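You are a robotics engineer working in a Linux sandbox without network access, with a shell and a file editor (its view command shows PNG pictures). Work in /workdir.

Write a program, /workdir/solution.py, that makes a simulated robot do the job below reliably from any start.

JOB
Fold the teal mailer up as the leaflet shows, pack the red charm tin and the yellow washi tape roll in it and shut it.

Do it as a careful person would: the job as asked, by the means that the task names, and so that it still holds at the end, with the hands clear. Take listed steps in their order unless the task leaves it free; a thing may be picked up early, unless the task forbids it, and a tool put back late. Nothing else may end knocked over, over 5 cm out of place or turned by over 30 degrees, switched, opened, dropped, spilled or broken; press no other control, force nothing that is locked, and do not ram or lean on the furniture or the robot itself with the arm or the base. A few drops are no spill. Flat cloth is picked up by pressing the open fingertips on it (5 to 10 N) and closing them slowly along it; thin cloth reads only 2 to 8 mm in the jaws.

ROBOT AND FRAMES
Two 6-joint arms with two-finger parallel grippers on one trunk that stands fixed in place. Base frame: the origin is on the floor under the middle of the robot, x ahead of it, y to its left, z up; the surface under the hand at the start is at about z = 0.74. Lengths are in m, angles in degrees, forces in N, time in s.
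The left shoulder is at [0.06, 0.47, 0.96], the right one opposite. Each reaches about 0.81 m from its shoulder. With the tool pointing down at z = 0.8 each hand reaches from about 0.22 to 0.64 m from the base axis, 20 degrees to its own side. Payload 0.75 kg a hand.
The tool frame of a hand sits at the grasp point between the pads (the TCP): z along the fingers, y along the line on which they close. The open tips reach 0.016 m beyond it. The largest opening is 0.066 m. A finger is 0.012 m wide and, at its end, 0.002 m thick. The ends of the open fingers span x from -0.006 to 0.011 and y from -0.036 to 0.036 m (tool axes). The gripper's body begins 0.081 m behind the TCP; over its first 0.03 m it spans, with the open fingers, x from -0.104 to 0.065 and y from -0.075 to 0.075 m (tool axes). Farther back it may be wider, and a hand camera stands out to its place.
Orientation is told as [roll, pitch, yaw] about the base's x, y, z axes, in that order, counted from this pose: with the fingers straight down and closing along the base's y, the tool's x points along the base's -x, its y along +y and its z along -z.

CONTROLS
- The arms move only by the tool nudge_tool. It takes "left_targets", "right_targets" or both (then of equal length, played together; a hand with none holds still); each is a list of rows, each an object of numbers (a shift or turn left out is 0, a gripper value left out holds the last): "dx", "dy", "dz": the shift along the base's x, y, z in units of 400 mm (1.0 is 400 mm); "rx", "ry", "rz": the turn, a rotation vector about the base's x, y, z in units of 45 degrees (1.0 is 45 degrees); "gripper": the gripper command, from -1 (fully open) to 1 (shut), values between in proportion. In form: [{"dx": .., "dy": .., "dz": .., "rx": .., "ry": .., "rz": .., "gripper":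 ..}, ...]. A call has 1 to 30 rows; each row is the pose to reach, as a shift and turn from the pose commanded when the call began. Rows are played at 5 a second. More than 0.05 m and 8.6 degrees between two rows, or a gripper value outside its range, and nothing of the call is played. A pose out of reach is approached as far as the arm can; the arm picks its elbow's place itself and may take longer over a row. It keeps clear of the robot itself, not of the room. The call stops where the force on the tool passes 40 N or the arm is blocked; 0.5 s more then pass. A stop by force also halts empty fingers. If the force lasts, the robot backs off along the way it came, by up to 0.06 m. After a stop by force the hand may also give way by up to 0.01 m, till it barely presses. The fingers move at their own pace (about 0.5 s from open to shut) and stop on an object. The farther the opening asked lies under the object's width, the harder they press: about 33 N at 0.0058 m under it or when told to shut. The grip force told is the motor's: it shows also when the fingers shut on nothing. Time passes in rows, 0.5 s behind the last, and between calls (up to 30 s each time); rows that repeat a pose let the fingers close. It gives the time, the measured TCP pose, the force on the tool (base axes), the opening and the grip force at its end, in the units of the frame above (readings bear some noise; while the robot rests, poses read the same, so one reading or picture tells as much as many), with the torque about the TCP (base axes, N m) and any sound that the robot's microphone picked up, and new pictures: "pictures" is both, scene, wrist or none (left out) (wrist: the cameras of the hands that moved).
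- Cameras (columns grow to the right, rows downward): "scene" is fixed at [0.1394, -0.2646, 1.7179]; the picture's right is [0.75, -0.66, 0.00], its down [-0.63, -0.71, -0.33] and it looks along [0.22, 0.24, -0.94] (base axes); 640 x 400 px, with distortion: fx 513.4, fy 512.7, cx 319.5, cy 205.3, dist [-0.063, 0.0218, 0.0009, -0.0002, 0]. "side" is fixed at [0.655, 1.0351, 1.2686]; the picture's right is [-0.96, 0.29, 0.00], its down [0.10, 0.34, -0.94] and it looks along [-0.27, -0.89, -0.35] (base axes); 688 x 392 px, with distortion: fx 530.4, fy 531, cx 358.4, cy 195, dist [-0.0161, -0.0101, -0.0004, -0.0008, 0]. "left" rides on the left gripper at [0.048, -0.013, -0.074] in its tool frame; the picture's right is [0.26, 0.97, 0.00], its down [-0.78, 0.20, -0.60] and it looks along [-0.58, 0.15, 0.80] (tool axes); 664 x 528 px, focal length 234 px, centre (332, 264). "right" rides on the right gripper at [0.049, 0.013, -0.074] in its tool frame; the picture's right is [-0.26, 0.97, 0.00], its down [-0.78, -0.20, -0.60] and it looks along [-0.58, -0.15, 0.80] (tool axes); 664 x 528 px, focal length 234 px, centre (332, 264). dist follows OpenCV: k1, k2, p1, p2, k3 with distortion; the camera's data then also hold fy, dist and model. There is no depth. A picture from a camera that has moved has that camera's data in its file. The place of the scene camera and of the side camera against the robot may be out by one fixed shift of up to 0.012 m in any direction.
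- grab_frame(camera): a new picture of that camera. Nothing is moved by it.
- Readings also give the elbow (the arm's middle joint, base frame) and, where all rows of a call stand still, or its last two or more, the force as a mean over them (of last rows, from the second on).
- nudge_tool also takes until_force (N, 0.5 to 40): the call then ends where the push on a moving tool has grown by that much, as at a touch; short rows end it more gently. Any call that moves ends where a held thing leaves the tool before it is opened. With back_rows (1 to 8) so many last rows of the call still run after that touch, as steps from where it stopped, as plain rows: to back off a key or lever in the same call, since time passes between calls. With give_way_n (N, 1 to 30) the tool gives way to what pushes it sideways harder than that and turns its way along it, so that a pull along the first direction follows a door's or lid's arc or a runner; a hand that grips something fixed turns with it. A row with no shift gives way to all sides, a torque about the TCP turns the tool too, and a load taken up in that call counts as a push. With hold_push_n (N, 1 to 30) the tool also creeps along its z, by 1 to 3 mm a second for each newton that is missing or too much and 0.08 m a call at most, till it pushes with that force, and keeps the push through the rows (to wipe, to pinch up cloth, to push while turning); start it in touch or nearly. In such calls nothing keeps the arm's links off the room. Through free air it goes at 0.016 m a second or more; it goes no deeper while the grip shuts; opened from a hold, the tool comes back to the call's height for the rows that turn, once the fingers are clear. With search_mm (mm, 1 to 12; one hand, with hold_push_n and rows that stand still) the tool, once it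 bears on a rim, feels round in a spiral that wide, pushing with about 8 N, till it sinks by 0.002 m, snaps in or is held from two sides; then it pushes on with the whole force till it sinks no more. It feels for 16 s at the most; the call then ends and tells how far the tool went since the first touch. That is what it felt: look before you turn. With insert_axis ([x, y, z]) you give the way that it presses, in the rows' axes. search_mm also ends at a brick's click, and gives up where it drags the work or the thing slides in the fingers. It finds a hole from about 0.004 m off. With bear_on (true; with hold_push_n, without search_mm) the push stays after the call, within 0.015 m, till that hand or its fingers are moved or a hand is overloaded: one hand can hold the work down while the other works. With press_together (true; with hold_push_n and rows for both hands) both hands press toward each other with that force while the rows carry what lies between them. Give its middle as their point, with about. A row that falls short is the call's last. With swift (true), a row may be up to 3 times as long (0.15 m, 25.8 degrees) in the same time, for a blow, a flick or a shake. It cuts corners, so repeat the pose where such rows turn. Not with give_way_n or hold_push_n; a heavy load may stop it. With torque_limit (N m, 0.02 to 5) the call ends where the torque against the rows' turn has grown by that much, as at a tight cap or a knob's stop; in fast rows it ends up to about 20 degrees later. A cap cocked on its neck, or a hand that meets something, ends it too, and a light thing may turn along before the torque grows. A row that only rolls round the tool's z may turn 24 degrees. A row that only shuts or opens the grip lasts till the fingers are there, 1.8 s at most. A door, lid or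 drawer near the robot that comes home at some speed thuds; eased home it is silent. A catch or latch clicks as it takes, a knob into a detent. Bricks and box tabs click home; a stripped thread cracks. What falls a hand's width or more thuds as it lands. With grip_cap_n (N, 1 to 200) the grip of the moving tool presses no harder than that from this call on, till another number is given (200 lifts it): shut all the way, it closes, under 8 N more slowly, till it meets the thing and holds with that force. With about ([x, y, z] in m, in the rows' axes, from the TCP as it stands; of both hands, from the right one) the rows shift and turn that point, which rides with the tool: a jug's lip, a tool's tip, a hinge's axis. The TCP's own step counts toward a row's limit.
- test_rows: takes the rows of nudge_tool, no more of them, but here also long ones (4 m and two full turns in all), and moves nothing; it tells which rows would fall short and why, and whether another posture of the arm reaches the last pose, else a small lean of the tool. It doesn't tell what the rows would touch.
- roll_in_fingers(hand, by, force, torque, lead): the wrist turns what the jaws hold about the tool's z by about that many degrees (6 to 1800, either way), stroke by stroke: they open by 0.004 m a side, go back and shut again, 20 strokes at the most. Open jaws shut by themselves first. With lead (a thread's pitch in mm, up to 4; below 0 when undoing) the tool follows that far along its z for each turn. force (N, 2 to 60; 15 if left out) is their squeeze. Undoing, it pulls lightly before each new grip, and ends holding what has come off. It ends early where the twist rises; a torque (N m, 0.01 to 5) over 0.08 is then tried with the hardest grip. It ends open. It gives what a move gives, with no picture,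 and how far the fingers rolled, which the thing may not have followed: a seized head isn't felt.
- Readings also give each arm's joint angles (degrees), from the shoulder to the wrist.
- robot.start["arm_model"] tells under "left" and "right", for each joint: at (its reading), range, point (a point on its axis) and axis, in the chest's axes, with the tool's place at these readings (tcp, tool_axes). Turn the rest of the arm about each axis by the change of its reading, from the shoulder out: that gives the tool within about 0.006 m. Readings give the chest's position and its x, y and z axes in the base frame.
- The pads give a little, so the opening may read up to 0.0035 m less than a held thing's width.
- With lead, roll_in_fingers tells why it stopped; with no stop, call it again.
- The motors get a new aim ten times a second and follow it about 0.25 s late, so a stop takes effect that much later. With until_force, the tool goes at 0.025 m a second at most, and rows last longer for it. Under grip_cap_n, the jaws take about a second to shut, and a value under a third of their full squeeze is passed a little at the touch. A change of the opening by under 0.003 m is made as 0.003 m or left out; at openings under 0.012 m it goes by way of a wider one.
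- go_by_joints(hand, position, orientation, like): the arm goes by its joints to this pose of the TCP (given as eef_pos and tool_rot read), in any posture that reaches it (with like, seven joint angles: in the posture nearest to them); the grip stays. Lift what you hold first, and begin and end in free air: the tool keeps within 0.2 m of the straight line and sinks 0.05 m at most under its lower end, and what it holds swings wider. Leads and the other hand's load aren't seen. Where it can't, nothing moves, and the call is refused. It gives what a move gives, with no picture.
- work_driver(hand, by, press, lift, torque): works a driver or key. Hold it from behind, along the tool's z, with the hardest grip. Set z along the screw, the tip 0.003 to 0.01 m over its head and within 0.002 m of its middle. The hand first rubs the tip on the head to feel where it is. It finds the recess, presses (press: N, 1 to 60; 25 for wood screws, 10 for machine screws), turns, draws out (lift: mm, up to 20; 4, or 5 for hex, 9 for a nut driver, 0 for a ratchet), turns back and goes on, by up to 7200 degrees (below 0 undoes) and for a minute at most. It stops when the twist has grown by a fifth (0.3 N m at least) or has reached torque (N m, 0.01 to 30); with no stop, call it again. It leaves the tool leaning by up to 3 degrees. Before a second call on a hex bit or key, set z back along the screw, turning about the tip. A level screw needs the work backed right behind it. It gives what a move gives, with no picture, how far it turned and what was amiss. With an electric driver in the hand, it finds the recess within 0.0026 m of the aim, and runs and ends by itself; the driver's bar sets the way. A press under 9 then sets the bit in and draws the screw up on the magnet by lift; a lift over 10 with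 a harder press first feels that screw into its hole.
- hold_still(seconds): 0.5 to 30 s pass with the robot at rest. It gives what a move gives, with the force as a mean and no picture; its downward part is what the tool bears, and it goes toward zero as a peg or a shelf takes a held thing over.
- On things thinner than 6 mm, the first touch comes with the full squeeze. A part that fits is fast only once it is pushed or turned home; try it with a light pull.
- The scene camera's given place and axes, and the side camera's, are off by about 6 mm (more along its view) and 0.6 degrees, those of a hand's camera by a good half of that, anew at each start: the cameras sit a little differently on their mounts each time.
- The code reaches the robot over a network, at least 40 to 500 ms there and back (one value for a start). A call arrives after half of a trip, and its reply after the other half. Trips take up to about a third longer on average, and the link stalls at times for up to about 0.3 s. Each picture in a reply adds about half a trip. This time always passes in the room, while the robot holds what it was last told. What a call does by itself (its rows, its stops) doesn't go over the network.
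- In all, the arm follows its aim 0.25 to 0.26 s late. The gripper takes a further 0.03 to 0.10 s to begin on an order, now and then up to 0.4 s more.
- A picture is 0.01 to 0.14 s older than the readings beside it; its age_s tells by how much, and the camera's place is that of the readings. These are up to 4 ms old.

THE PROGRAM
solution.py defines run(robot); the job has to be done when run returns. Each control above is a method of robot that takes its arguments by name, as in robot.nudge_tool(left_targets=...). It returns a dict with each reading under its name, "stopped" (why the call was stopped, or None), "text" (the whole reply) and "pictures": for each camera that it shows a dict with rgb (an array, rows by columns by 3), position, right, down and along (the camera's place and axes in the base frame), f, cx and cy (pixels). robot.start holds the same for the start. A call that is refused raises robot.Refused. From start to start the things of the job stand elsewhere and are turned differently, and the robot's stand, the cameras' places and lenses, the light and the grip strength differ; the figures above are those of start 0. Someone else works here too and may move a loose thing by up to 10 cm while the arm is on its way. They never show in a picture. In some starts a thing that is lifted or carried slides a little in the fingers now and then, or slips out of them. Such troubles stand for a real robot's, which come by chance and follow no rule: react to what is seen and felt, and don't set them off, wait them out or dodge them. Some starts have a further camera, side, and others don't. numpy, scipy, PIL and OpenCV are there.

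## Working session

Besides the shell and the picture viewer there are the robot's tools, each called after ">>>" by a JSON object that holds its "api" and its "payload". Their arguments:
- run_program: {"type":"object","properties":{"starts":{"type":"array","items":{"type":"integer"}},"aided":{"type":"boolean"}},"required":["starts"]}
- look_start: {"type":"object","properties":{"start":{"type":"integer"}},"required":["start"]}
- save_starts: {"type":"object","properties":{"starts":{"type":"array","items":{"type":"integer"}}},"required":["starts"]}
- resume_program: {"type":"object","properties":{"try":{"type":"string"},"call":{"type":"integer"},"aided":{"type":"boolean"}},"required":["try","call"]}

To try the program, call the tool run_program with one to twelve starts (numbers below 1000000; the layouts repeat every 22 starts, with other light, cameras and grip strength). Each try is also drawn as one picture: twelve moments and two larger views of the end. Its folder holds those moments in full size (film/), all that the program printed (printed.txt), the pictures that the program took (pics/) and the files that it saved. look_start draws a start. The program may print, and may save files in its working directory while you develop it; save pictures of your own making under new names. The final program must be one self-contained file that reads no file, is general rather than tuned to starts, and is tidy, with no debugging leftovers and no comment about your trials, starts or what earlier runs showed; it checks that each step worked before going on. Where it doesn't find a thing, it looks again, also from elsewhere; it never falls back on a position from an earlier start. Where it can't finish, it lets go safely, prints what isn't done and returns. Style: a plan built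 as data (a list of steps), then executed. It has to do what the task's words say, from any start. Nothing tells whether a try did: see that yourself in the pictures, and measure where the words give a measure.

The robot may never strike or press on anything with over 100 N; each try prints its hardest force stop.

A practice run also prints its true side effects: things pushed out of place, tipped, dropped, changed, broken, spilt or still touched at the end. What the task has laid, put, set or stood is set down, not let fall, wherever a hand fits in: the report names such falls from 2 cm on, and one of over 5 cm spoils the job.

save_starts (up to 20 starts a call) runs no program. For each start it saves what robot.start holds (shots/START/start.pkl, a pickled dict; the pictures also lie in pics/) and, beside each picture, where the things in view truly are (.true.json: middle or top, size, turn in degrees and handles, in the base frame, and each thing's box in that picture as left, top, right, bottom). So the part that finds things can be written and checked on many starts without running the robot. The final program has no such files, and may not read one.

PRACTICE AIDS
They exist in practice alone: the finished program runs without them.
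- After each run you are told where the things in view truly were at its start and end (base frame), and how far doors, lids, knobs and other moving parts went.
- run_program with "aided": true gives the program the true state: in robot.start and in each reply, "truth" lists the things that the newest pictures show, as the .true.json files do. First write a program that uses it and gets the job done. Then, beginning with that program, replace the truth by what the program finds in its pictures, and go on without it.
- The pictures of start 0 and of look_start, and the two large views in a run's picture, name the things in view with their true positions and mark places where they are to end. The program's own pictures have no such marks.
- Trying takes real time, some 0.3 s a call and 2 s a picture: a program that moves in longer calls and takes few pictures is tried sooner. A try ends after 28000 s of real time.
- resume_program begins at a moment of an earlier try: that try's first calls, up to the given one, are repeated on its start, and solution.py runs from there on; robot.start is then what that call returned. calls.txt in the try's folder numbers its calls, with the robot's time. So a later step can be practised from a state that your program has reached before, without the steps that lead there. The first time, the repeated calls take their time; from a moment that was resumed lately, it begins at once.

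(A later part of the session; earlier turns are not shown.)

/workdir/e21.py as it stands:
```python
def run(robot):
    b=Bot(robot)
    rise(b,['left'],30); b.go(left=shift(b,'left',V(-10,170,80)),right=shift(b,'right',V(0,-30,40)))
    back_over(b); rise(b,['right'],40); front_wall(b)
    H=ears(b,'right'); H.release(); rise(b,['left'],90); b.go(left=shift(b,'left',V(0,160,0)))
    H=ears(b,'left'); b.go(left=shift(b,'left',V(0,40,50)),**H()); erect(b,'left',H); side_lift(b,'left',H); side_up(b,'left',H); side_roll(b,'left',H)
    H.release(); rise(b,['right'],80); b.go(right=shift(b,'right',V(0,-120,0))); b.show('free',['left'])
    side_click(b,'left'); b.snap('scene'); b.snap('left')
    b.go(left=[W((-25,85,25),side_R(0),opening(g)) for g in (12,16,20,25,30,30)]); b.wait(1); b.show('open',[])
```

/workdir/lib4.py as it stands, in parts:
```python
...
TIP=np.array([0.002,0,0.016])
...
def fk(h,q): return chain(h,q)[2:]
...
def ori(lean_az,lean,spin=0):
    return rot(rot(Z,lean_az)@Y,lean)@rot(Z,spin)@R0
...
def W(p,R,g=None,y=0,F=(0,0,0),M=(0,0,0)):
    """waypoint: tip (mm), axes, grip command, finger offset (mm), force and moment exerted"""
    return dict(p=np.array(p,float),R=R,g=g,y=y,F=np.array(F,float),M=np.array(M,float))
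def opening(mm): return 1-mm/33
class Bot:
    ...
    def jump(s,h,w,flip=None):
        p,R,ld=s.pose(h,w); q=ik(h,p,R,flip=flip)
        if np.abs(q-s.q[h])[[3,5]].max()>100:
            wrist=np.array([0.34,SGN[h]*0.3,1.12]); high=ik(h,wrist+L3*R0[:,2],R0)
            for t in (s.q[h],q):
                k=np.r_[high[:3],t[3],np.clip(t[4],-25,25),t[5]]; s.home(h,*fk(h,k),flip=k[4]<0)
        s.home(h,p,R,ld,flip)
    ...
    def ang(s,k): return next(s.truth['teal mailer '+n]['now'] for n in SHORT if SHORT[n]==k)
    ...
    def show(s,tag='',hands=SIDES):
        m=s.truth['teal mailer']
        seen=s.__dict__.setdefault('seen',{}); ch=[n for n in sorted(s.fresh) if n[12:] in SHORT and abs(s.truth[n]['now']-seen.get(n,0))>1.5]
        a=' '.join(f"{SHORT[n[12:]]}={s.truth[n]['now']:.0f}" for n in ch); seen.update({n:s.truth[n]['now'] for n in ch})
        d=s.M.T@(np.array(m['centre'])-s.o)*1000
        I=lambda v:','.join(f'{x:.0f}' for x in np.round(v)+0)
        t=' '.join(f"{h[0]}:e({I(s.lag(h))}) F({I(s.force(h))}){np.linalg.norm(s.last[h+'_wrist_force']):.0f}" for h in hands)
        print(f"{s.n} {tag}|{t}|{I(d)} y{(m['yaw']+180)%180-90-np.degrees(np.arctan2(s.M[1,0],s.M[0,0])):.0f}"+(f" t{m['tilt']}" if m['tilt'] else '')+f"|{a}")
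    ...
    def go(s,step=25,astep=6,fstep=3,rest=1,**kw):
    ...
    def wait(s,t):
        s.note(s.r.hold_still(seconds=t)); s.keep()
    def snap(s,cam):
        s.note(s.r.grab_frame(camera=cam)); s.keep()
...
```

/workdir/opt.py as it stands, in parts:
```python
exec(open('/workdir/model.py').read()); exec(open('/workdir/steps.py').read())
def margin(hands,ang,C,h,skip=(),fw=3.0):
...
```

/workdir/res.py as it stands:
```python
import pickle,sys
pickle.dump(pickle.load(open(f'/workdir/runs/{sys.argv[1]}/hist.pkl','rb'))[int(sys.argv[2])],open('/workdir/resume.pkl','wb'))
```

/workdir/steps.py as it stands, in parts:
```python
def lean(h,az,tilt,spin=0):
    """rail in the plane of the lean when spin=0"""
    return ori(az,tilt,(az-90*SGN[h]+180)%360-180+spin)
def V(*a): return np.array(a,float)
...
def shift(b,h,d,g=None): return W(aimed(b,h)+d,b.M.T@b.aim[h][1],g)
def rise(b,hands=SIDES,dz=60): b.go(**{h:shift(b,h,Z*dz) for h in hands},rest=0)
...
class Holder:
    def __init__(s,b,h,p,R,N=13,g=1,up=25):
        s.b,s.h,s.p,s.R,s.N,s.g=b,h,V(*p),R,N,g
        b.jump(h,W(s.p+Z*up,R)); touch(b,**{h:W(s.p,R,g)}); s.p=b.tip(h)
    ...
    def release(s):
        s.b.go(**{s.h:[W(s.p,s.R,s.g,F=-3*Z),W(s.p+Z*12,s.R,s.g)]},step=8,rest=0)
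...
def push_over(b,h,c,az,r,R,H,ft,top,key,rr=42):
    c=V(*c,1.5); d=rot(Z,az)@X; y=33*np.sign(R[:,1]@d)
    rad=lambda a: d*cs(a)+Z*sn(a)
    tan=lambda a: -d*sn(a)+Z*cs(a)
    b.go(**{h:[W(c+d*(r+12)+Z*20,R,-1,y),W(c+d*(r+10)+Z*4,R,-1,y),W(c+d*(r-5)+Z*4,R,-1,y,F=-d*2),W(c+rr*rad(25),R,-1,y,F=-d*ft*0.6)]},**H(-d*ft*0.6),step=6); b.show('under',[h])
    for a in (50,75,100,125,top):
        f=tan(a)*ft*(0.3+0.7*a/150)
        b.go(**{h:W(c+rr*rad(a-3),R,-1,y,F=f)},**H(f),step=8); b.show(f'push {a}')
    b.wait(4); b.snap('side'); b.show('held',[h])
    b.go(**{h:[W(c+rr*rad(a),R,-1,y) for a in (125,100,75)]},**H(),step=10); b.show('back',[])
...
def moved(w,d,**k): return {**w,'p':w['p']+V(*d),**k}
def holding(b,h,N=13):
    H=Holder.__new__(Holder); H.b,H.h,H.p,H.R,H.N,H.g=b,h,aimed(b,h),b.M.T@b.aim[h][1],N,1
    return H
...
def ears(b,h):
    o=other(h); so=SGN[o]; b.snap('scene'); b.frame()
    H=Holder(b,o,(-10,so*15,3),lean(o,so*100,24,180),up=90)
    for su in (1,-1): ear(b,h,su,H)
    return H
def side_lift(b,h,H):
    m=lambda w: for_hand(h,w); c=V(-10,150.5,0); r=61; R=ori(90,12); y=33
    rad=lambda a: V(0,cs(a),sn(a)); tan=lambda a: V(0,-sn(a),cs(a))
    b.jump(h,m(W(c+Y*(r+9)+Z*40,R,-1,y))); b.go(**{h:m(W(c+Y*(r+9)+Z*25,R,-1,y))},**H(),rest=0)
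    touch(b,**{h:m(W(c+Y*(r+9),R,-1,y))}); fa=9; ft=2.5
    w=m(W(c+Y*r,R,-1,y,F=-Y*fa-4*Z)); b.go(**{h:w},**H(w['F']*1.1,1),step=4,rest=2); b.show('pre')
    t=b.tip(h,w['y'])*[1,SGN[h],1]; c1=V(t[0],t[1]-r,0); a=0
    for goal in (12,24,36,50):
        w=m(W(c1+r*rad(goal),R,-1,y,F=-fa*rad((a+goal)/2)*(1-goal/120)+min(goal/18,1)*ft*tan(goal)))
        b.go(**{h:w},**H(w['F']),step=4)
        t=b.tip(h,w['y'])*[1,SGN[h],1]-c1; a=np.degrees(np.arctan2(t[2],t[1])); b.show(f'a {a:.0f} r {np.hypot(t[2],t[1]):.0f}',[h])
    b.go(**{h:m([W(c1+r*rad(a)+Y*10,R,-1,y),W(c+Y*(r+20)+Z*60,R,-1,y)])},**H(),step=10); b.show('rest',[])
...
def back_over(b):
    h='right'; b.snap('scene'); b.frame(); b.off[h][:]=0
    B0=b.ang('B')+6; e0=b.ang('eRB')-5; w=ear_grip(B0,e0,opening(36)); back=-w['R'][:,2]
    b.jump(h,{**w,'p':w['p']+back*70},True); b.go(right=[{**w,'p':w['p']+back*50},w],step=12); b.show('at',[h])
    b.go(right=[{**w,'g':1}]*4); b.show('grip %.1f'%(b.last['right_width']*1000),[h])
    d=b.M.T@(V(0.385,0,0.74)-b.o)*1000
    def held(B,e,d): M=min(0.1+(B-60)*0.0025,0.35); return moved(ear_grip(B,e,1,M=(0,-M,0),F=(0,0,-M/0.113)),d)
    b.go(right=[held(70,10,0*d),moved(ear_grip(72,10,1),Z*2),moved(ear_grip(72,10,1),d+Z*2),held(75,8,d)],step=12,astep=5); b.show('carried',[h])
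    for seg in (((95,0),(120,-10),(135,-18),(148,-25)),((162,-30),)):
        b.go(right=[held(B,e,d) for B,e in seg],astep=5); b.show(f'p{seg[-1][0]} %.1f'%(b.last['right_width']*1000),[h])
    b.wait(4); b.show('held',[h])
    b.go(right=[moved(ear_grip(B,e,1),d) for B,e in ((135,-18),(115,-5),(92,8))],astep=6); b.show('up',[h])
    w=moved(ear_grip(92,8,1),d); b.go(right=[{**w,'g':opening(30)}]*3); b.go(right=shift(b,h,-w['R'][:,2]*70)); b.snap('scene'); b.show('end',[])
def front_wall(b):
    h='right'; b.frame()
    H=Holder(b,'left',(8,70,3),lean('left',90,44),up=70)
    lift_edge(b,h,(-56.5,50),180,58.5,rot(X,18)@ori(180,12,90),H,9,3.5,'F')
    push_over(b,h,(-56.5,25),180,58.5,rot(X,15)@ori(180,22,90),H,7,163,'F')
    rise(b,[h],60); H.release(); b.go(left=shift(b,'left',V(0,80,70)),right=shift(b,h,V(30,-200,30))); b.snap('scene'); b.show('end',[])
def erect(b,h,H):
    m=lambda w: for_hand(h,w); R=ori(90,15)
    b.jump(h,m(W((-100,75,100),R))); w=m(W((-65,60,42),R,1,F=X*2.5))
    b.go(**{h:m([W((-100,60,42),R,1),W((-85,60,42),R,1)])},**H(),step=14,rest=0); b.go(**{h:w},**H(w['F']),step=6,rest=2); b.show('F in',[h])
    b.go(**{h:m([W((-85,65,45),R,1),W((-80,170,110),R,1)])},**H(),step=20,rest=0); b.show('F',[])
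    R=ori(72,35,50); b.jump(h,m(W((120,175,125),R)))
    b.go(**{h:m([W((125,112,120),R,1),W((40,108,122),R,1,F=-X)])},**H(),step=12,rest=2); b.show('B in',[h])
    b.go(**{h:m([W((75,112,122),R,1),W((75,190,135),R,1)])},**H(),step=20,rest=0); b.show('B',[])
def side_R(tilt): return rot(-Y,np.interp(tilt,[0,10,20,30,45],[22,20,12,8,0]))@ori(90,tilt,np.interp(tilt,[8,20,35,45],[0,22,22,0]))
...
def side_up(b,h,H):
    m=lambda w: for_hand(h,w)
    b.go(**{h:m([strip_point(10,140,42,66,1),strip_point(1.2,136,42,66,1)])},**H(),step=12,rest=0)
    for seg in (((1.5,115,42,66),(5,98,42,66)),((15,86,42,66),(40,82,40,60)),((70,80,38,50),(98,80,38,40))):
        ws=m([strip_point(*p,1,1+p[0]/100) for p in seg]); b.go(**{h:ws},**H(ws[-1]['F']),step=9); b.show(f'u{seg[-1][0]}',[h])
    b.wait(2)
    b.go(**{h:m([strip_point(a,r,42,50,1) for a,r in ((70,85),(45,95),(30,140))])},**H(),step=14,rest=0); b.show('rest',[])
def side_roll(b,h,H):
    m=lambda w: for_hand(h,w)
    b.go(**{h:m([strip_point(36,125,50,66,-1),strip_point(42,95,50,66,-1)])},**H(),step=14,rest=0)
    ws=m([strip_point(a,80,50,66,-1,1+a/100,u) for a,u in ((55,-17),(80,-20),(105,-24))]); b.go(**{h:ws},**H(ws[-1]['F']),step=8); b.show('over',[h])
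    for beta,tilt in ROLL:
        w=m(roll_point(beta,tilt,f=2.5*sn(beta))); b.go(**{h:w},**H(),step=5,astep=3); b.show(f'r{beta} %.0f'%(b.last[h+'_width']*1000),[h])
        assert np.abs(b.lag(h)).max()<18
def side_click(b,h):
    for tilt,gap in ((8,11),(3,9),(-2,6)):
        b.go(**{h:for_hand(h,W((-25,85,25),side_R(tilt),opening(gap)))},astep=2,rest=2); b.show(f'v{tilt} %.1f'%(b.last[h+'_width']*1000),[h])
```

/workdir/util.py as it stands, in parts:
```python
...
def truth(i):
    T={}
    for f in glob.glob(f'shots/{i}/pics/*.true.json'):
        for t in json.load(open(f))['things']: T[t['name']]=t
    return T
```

View /workdir/v/a.png

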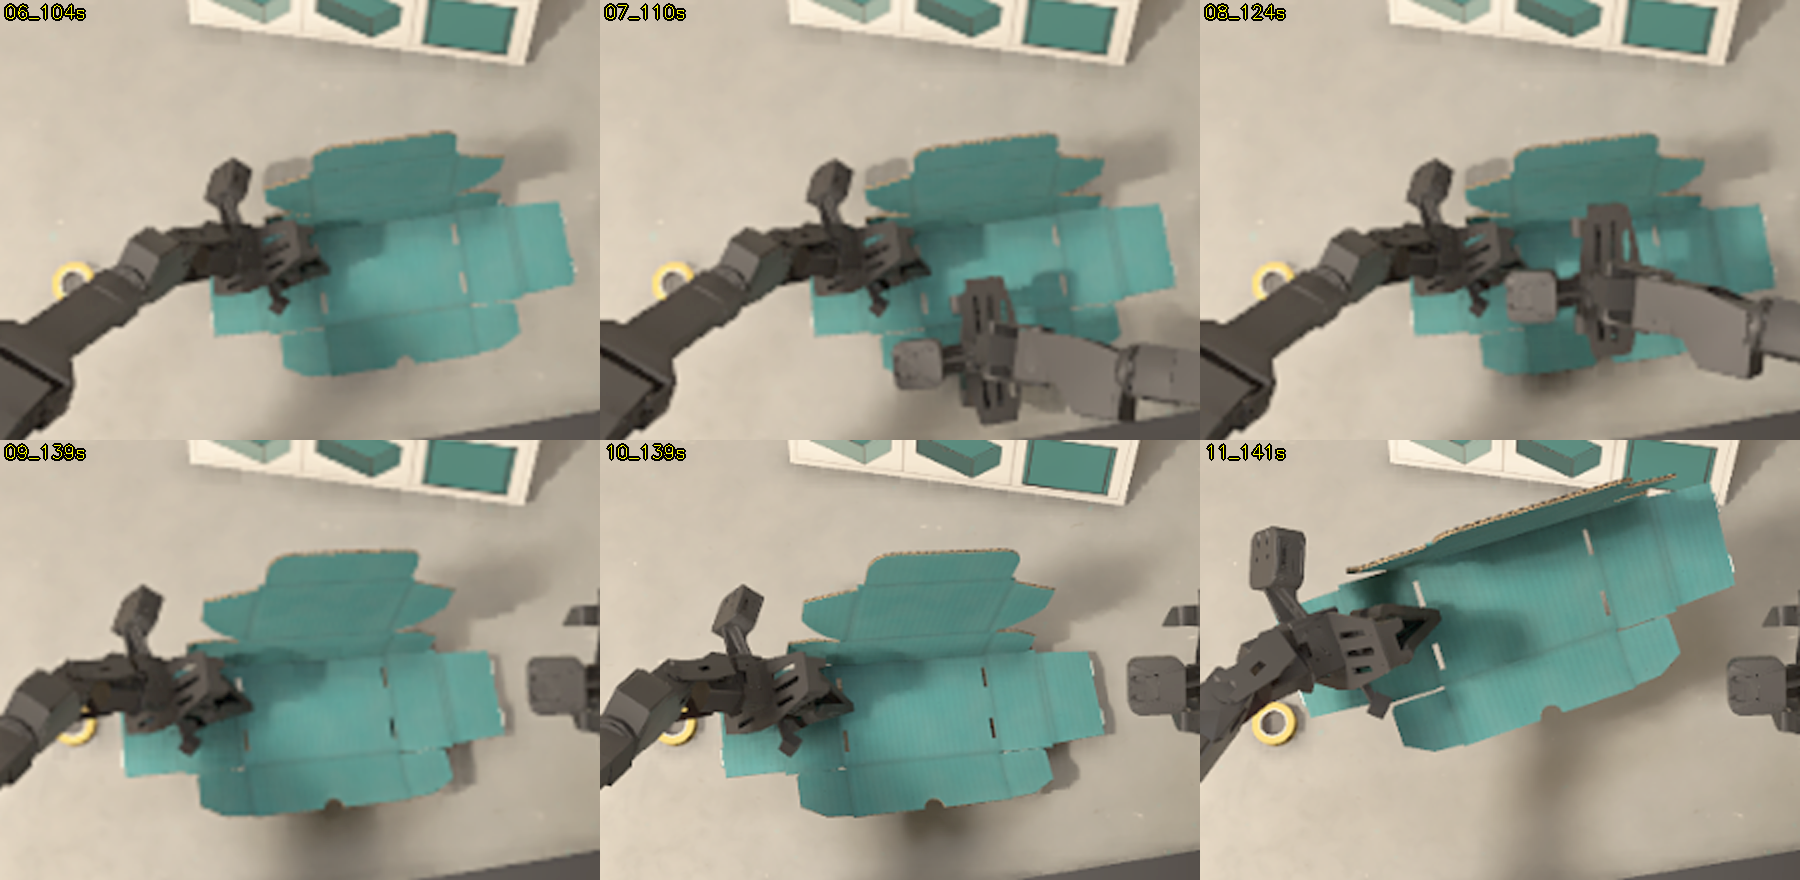

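```bash
cd /workdir; python3 - <<'E'
from lib4 import *
for run in ('025_start19','032_start19'):
    L=pickle.load(open(f'runs/{run}/log.pkl','rb')); Hs=pickle.load(open(f'runs/{run}/hist.pkl','rb')); ks=sorted(Hs); o=[]
    for k,l in zip(ks,L):
        p,R=fk('left',l['left']['q']); t=Hs[k]['M'].T@(p+R@TIP-Hs[k]['o'])*1000
        if t[2]<30: o.append(f"{k}:({t[0]:.0f},{t[1]:.0f},{t[2]:.1f})f{l['left']['f'][2]:.0f}")
    print(run,' '.join(o))
E
sed -n 52,82p runs/032_start19/calls.txt | tr '\n' ';'
```

```text
025_start19 60:(8,70,11.9)f4 61:(7,70,-1.4)f12 62:(7,70,-1.4)f12 63:(7,70,-1.3)f10 64:(8,70,-1.3)f11 65:(8,69,-2.2)f21 66:(8,69,-2.2)f21 67:(8,69,-2.3)f21 68:(5,69,-2.7)f21 69:(5,69,-2.6)f20 70:(5,69,-2.6)f20 71:(5,69,-2.6)f19 72:(6,69,-2.2)f17 73:(6,69,-2.3)f17 74:(6,69,-2.2)f18 75:(6,69,-2.3)f17 76:(6,69,-2.3)f19 77:(6,69,-2.3)f17 78:(6,69,-2.4)f17 79:(6,69,-2.3)f17 80:(6,69,-2.3)f17 81:(6,69,-2.1)f17 82:(6,69,-2.1)f18
032_start19 56:(8,69,12.6)f4 57:(7,70,-1.4)f10 58:(7,70,-1.4)f10 59:(7,70,-1.4)f10 60:(8,70,-1.5)f9 61:(8,69,-2.4)f24 62:(8,69,-2.3)f22 63:(8,69,-2.4)f22 64:(6,69,-2.9)f20 65:(6,70,-2.9)f19 66:(6,69,-2.9)f20 67:(6,69,-2.9)f20 68:(6,70,-2.4)f17 69:(6,69,-2.6)f17 70:(6,69,-2.5)f18 71:(6,69,-2.6)f19 72:(6,69,-2.6)f19 73:(6,69,-2.6)f20 74:(6,69,-2.6)f18 75:(6,69,-2.5)f19 76:(6,69,-2.5)f19 77:(6,69,-2.5)f18 78:(6,69,-2.5)f17 79:(7,70,11.1)f-7
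52 91.7 s nudge_tool;53 92.7 s go_by_joints;54 95.5 s go_by_joints;55 96.8 s go_by_joints;56 98.2 s nudge_tool;57 99.6 s nudge_tool;58 100.8 s go_by_joints;59 103.7 s go_by_joints;60 105.3 s go_by_joints;61 106.3 s nudge_tool;62 107.3 s nudge_tool;63 108.7 s nudge_tool;64 110.5 s nudge_tool;65 112.1 s nudge_tool;66 113.7 s nudge_tool;67 115.3 s nudge_tool;68 117.5 s nudge_tool;69 119.3 s nudge_tool;70 121.3 s nudge_tool;71 122.7 s nudge_tool;72 124.1 s nudge_tool;73 125.5 s nudge_tool;74 127.1 s nudge_tool;75 131.7 s hold_still;76 131.8 s grab_frame;77 134.2 s nudge_tool;78 135.3 s nudge_tool;79 136.8 s nudge_tool;80 139.4 s nudge_tool;81 139.4 s grab_frame;82 139.6 s grab_frame;
```

```bash
cd /workdir
python3 - <<'E'
s=open('steps.py').read()
s=s.replace("V(0.385,0,0.74)","V(0.412,0,0.74)").replace("for seg in (((95,0),(120,-10),(135,-18),(148,-25)),((162,-30),)):","for seg in (((95,0),(120,-10),(135,-18),(151,-25)),):")
s=s.replace("    b.wait(4); b.show('held',[h])\n    b.go(right=[moved(ear_grip","    b.wait(10); b.show('held',[h])\n    b.go(right=[moved(ear_grip")
s=s.replace("H=Holder(b,'left',(8,70,3),lean('left',90,44),up=70)","H=Holder(b,'left',(5,58,3),lean('left',90,44),up=70)").replace("H,9,3.5,'F')","H,8,3.5,'F')").replace("H,7,163,'F')","H,6,155,'F')")
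s=s.replace("b.wait(4); b.snap('side'); b.show('held',[h])","b.wait(10); b.show('held',[h])").replace("def __init__(s,b,h,p,R,N=13,","def __init__(s,b,h,p,R,N=11,").replace("def holding(b,h,N=13)","def holding(b,h,N=11)").replace("fa=9; ft=2.5","fa=8; ft=2.5")
s=s.replace("R=ori(72,35,50); b.jump(h,m(W((120,175,125),R)))","R=ori(80,35,50); b.jump(h,m(W((105,175,125),R)))").replace("W((125,112,120),R,1)","W((112,112,120),R,1)")
s=s.replace("b.snap('scene'); b.show('end',[])\ndef erect","b.snap('scene'); b.show('end',[]); assert b.ang('F')>70 and b.truth['teal mailer']['centre'][2]<0.745\ndef erect")
open('steps.py','w').write(s)
E
cat lib4.py steps.py e21.py > solution.py
```

```text
(no output)
```

>>> {"api": "resume_program", "payload": {"try": "023_start19", "call": 35, "aided": true}}

```text
start 19: the program crashed; ended at 152 s after 44 calls; force stops 0; side effects: swap box is still touched; swap box left inner is still touched; picture: runs/033_start19/film.png
truly, at the start (base frame, m): teal mailer middle [0.351, 0.036, 0.741], turned -95.0 degrees; red charm tin middle [0.399, -0.3, 0.749], turned -104.0 degrees; teal mailer inside top [0.355, 0.035, 0.743], turned -95.0 degrees; yellow washi tape roll middle [0.412, 0.369, 0.748], turned -105.0 degrees; teal mailer left wall top middle [0.363, 0.186, 0.741], turned to 0.0 degrees (shut 90.0, open 0.0); teal mailer left inner wall middle [0.366, 0.218, 0.741], turned to 0.0 degrees (shut 90.0, open 0.0); teal mailer left outer wall middle [0.361, 0.153, 0.741], turned to -0.0 degrees (shut 90.0, open 0.0); teal mailer left back ear middle [0.444, 0.138, 0.741], turned to 0.0 degrees (shut 90.0, open 0.0); teal mailer left front ear middle [0.275, 0.152, 0.741], turned to -0.0 degrees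 (shut 90.0, open 0.0); teal mailer left lid wing middle [0.53, 0.12, 0.741], turned to 0.0 degrees (shut 90.0, open 0.0); teal mailer back wall middle [0.437, 0.029, 0.741], turned to -0.0 degrees (shut 90.0, open 0.0); teal mailer front wall middle [0.265, 0.043, 0.741], turned to 0.0 degrees (shut 90.0, open 0.0); teal mailer right wall top middle [0.338, -0.115, 0.741], turned to 0.0 degrees (shut 90.0, open 0.0); teal mailer right inner wall middle [0.336, -0.147, 0.741], turned to 0.0 degrees (shut 90.0, open 0.0); teal mailer right outer wall middle [0.341, -0.082, 0.741], turned to -0.0 degrees (shut 90.0, open 0.0); teal mailer right front ear middle [0.257, -0.067, 0.741], turned to -0.0 degrees (shut 90.0, open 0.0)
truly, at the end (base frame, m): teal mailer middle [0.387, 0.08, 0.811], turned -85.0 degrees; teal mailer inside top [0.391, 0.08, 0.812], turned -85.0 degrees; yellow washi tape roll middle [0.412, 0.369, 0.748], turned -105.0 degrees; teal mailer left outer wall middle [0.376, 0.195, 0.831], turned to -8.9 degrees (shut 90.0, open 0.0); teal mailer left back ear middle [0.444, 0.188, 0.857], turned to -7.9 degrees (shut 90.0, open 0.0); teal mailer left wall top middle [0.373, 0.228, 0.832], turned to -2.0 degrees (shut 90.0, open 0.0); teal mailer left front ear middle [0.315, 0.174, 0.864], turned to -15.4 degrees (shut 90.0, open 0.0); teal mailer back wall middle [0.45, 0.08, 0.837], turned to 79.8 degrees (shut 90.0, open 0.0); teal mailer front wall middle [0.331, 0.068, 0.842], turned to 87.0 degrees (shut 90.0, open 0.0); teal mailer left inner wall middle [0.37, 0.26, 0.832], turned to -1.1 degrees (shut 90.0, open 0.0); teal mailer left lid wing middle [0.462, 0.161, 0.938], turned to 0.0 degrees (shut 90.0, open 0.0); teal mailer lid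 middle [0.47, 0.065, 0.917], turned to 0.3 degrees (shut 90.0, open 0.0); teal mailer right inner wall middle [0.403, -0.099, 0.776], turned to 0.8 degrees (shut 90.0, open 0.0); teal mailer right wall top middle [0.4, -0.068, 0.781], turned to 0.9 degrees (shut 90.0, open 0.0); teal mailer right lid wing middle [0.479, -0.032, 0.898], turned to 1.1 degrees (shut 90.0, open 0.0); teal mailer right front ear middle [0.335, -0.039, 0.819], turned to -12.8 degrees (shut 90.0, open 0.0)
truly, parts that move: teal mailer left wall top turns from 90 (shut) to 0 (open) degrees: 0 at the start, -2 to 0 on the way, -2 at the end; teal mailer left inner wall turns from 90 (shut) to 0 (open) degrees: 0 at the start, -1.1 to 0.1 on the way, -1.1 at the end; teal mailer left outer wall turns from 90 (shut) to 0 (open) degrees: -0 at the start, -8.9 to 0.6 on the way, -8.9 at the end; teal mailer left back ear turns from 90 (shut) to 0 (open) degrees: 0 at the start, -8 to 0.1 on the way, -7.9 at the end; teal mailer left front ear turns from 90 (shut) to 0 (open) degrees: -0 at the start, -32.3 to 0.9 on the way, -15.4 at the end; teal mailer left lid wing turns from 90 (shut) to 0 (open) degrees: 0 at the start, 0 to 0 on the way, 0 at the end; teal mailer back wall turns from 90 (shut) to 0 (open) degrees: -0 at the start, -0 to 145 on the way, 79.8 at the end; teal mailer front wall turns from 90 (shut) to 0 (open) degrees: 0 at the start, 0 to 146.9 on the way, 87 at the end
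42 at|r:e(0,0,0) F(1,1,-2)9|0,0,1 y0|B=44 eRB=22
43 grip 2.0|r:e(2,2,1) F(-1,-2,1)4|-4,3,4 y0 t2|B=48 eRB=15
44 carried|r:e(1,1,3) F(1,1,-3)7|70,-21,7 y0 t3|B=71 eRB=6
45 p151 3.1|r:e(1,0,0) F(2,2,-2)7|62,-21,4 y3 t2|B=142 eRB=-20
46 held|r:e(-1,0,-2) F(2,2,-4)6|60,-22,5 y3 t2|B=145 eRB=-23
47 up|r:e(0,-1,0) F(2,3,-3)9|59,-26,14 y6 t5|B=90 eRB=12 oR=2
50 end||58,-26,1 y5|eRB=3
63 pre|l:e(-1,-1,-1) F(-6,-4,-16)21 r:e(1,-1,0) F(9,2,-6)16|0,-3,1 y0|B=84 eLB=-8 oR=0
66 a 34 r 59|r:e(-1,0,-1) F(6,-6,9)11|0,-3,1 y0|F=35
67 rest||0,-3,1 y0|F=12
68 under|r:e(-10,3,-3) F(10,6,-7)9|0,-3,1 y0|F=26
69 push 50|l:e(0,-1,-1) F(-2,1,-9)15 r:e(-7,4,0) F(7,3,-2)9|1,-2,2 y-1|F=46
70 push 75|l:e(0,-1,-1) F(-4,3,-8)14 r:e(-3,5,3) F(6,2,-3)12|1,-2,1 y-1|F=69
71 push 100|l:e(1,-1,-1) F(-6,4,-7)15 r:e(-2,4,4) F(3,-4,-1)11|1,-2,1 y-1|F=92
72 push 125|l:e(1,-1,-1) F(-6,4,-7)15 r:e(0,2,1) F(3,-2,-3)11|1,-2,1 y-1|F=120
73 push 155|l:e(1,-1,-1) F(-2,1,-8)15 r:e(-3,1,4) F(7,5,-11)26|1,-2,1 y0|F=144 eLF=-26 eRF=-18
74 held|r:e(-1,2,2) F(7,5,-11)19|2,-2,1 y0|F=147 eLF=-32 eRF=-28
75 back||2,-2,1 y0|F=87 eLF=-15 eRF=-13
79 end||0,81,71 y0 t12|B=80 oL=-9 tL=-2
Traceback (most recent call last):
  File "solution.py", line 325, in run
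    back_over(b); rise(b,['right'],40); front_wall(b)
                                        ~~~~~~~~~~^^^
  File "solution.py", line 289, in front_wall
    rise(b,[h],60); H.release(); b.go(left=shift(b,'left',V(0,80,70)),right=shift(b,h,V(30,-200,30))); b.snap('scene'); b.show('end',[]); assert b.ang('F')>70 and b.truth['teal mailer']['centre'][2]<0.745
                                                                                                                                                 ^^^^^^^^^^^^^^^^^^^^^^^^^^^^^^^^^^^^^^^^^^^^^^^^^^^^^^^^^^^
AssertionError
```

```bash
cd /workdir; cat > e22.py <<'E'
def run(robot):
    b=Bot(robot); H=holding(b,'left'); rise(b,['right'],60); b.go(right=shift(b,'right',V(30,-200,30)))
    def st(t): b.snap('left'); b.show(t+' w%.1f g%.0f'%(b.last['left_width']*1000,b.last['left_grasp_force']),['left'])
    st('pressed'); H.release(); b.wait(0.5); st('up12')
    b.go(left=[shift(b,'left',0*Z,opening(g)) for g in (3,3,3,6,6,6)]); st('open6')
    b.go(left=shift(b,'left',V(0,20,20))); st('back')
    b.go(left=shift(b,'left',V(0,60,50))); b.snap('scene'); b.show('end',[]); assert b.truth['teal mailer']['centre'][2]<0.745
    H=ears(b,'right'); H.release(); rise(b,['left'],90); b.go(left=shift(b,'left',V(0,160,0)))
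    H=ears(b,'left'); b.go(left=shift(b,'left',V(0,40,50)),**H()); erect(b,'left',H); side_lift(b,'left',H); side_up(b,'left',H); side_roll(b,'left',H)
    H.release(); rise(b,['right'],80); b.go(right=shift(b,'right',V(0,-120,0))); b.show('free',['left'])
    side_click(b,'left'); b.snap('scene'); b.snap('left')
    b.go(left=[W((-25,85,25),side_R(0),opening(g)) for g in (12,16,20,25,30,30)]); b.wait(1); b.show('open',[])
E
cat lib4.py steps.py e22.py > solution.py; python3 res.py 033_start19 75
```

```text
(no output)
```

>>> {"api": "resume_program", "payload": {"try": "033_start19", "call": 75, "aided": true}}

```text
start 19: the program crashed; ended at 159 s after 12 calls; force stops 0; side effects: swap box is still touched; swap box left inner is still touched; picture: runs/034_start19/film.png
truly, at the start (base frame, m): teal mailer middle [0.351, 0.036, 0.741], turned -95.0 degrees; red charm tin middle [0.399, -0.3, 0.749], turned -104.0 degrees; teal mailer inside top [0.355, 0.035, 0.743], turned -95.0 degrees; yellow washi tape roll middle [0.412, 0.369, 0.748], turned -105.0 degrees; teal mailer left wall top middle [0.363, 0.186, 0.741], turned to 0.0 degrees (shut 90.0, open 0.0); teal mailer left inner wall middle [0.366, 0.218, 0.741], turned to 0.0 degrees (shut 90.0, open 0.0); teal mailer left outer wall middle [0.361, 0.153, 0.741], turned to -0.0 degrees (shut 90.0, open 0.0); teal mailer left back ear middle [0.444, 0.138, 0.741], turned to 0.0 degrees (shut 90.0, open 0.0); teal mailer left front ear middle [0.275, 0.152, 0.741], turned to -0.0 degrees (shut 90.0, open 0.0); teal mailer left lid wing middle [0.53, 0.12, 0.741], turned to 0.0 degrees (shut 90.0, open 0.0); teal mailer back wall middle [0.437, 0.029, 0.741], turned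 to -0.0 degrees (shut 90.0, open 0.0); teal mailer front wall middle [0.265, 0.043, 0.741], turned to 0.0 degrees (shut 90.0, open 0.0); teal mailer right wall top middle [0.338, -0.115, 0.741], turned to 0.0 degrees (shut 90.0, open 0.0); teal mailer right inner wall middle [0.336, -0.147, 0.741], turned to 0.0 degrees (shut 90.0, open 0.0); teal mailer right outer wall middle [0.341, -0.082, 0.741], turned to -0.0 degrees (shut 90.0, open 0.0); teal mailer right front ear middle [0.257, -0.067, 0.741], turned to -0.0 degrees (shut 90.0, open 0.0)
truly, at the end (base frame, m): teal mailer middle [0.388, 0.082, 0.808], turned -85.0 degrees; red charm tin middle [0.399, -0.3, 0.749], turned -104.0 degrees; teal mailer inside top [0.392, 0.082, 0.809], turned -85.0 degrees; yellow washi tape roll middle [0.412, 0.369, 0.748], turned -105.0 degrees; teal mailer left outer wall middle [0.377, 0.198, 0.829], turned to -7.9 degrees (shut 90.0, open 0.0); teal mailer left back ear middle [0.443, 0.19, 0.855], turned to -7.9 degrees (shut 90.0, open 0.0); teal mailer left wall top middle [0.374, 0.23, 0.831], turned to -1.5 degrees (shut 90.0, open 0.0); teal mailer left front ear middle [0.316, 0.176, 0.861], turned to -15.4 degrees (shut 90.0, open 0.0); teal mailer back wall middle [0.45, 0.082, 0.833], turned to 81.6 degrees (shut 90.0, open 0.0); teal mailer front wall middle [0.332, 0.07, 0.839], turned to 87.0 degrees (shut 90.0, open 0.0); teal mailer left inner wall middle [0.371, 0.262, 0.833], turned to -0.7 degrees (shut 90.0, open 0.0); teal mailer left lid wing middle [0.459, 0.162, 0.936], turned to 0.0 degrees (shut 90.0, open 0.0); teal mailer lid middle [0.468, 0.066, 0.914], turned to 0.3 degrees (shut 90.0, open 0.0); teal mailer right inner wall middle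 [0.404, -0.097, 0.771], turned to 1.1 degrees (shut 90.0, open 0.0); teal mailer right lid wing middle [0.476, -0.03, 0.894], turned to 1.1 degrees (shut 90.0, open 0.0); teal mailer right wall top middle [0.401, -0.065, 0.777], turned to 1.3 degrees (shut 90.0, open 0.0)
truly, parts that move: teal mailer left wall top turns from 90 (shut) to 0 (open) degrees: 0 at the start, -1.5 to 0 on the way, -1.5 at the end; teal mailer left inner wall turns from 90 (shut) to 0 (open) degrees: 0 at the start, -0.7 to 0.1 on the way, -0.7 at the end; teal mailer left outer wall turns from 90 (shut) to 0 (open) degrees: -0 at the start, -7.9 to 0.6 on the way, -7.9 at the end; teal mailer left back ear turns from 90 (shut) to 0 (open) degrees: 0 at the start, -8 to 0.1 on the way, -7.9 at the end; teal mailer left front ear turns from 90 (shut) to 0 (open) degrees: -0 at the start, -32.3 to 0.9 on the way, -15.4 at the end; teal mailer left lid wing turns from 90 (shut) to 0 (open) degrees: 0 at the start, 0 to 0 on the way, 0 at the end; teal mailer back wall turns from 90 (shut) to 0 (open) degrees: -0 at the start, -0 to 145 on the way, 81.6 at the end; teal mailer front wall turns from 90 (shut) to 0 (open) degrees: 0 at the start, 0 to 146.9 on the way, 87 at the end
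78 pressed w0.0 g22|l:e(1,-1,-1) F(1,-2,-9)16|2,-2,1 y0|B=84 F=87 eLB=-8 eLF=-15 eRF=-13
81 up12 w0.0 g22|l:e(0,0,0) F(1,-2,2)9|2,-1,11 y0 t4|
83 open6 w5.9 g0|l:e(0,0,1) F(2,-3,-1)8|1,2,10 y0 t4|B=82
85 back w5.9 g0|l:e(0,0,0) F(-1,1,1)10|1,22,24 y0 t8|oL=-2
87 end||1,83,68 y0 t13|oL=-8
Traceback (most recent call last):
  File "solution.py", line 328, in run
    b.go(left=shift(b,'left',V(0,60,50))); b.snap('scene'); b.show('end',[]); assert b.truth['teal mailer']['centre'][2]<0.745
                                                                                     ^^^^^^^^^^^^^^^^^^^^^^^^^^^^^^^^^^^^^^^^^
AssertionError
```

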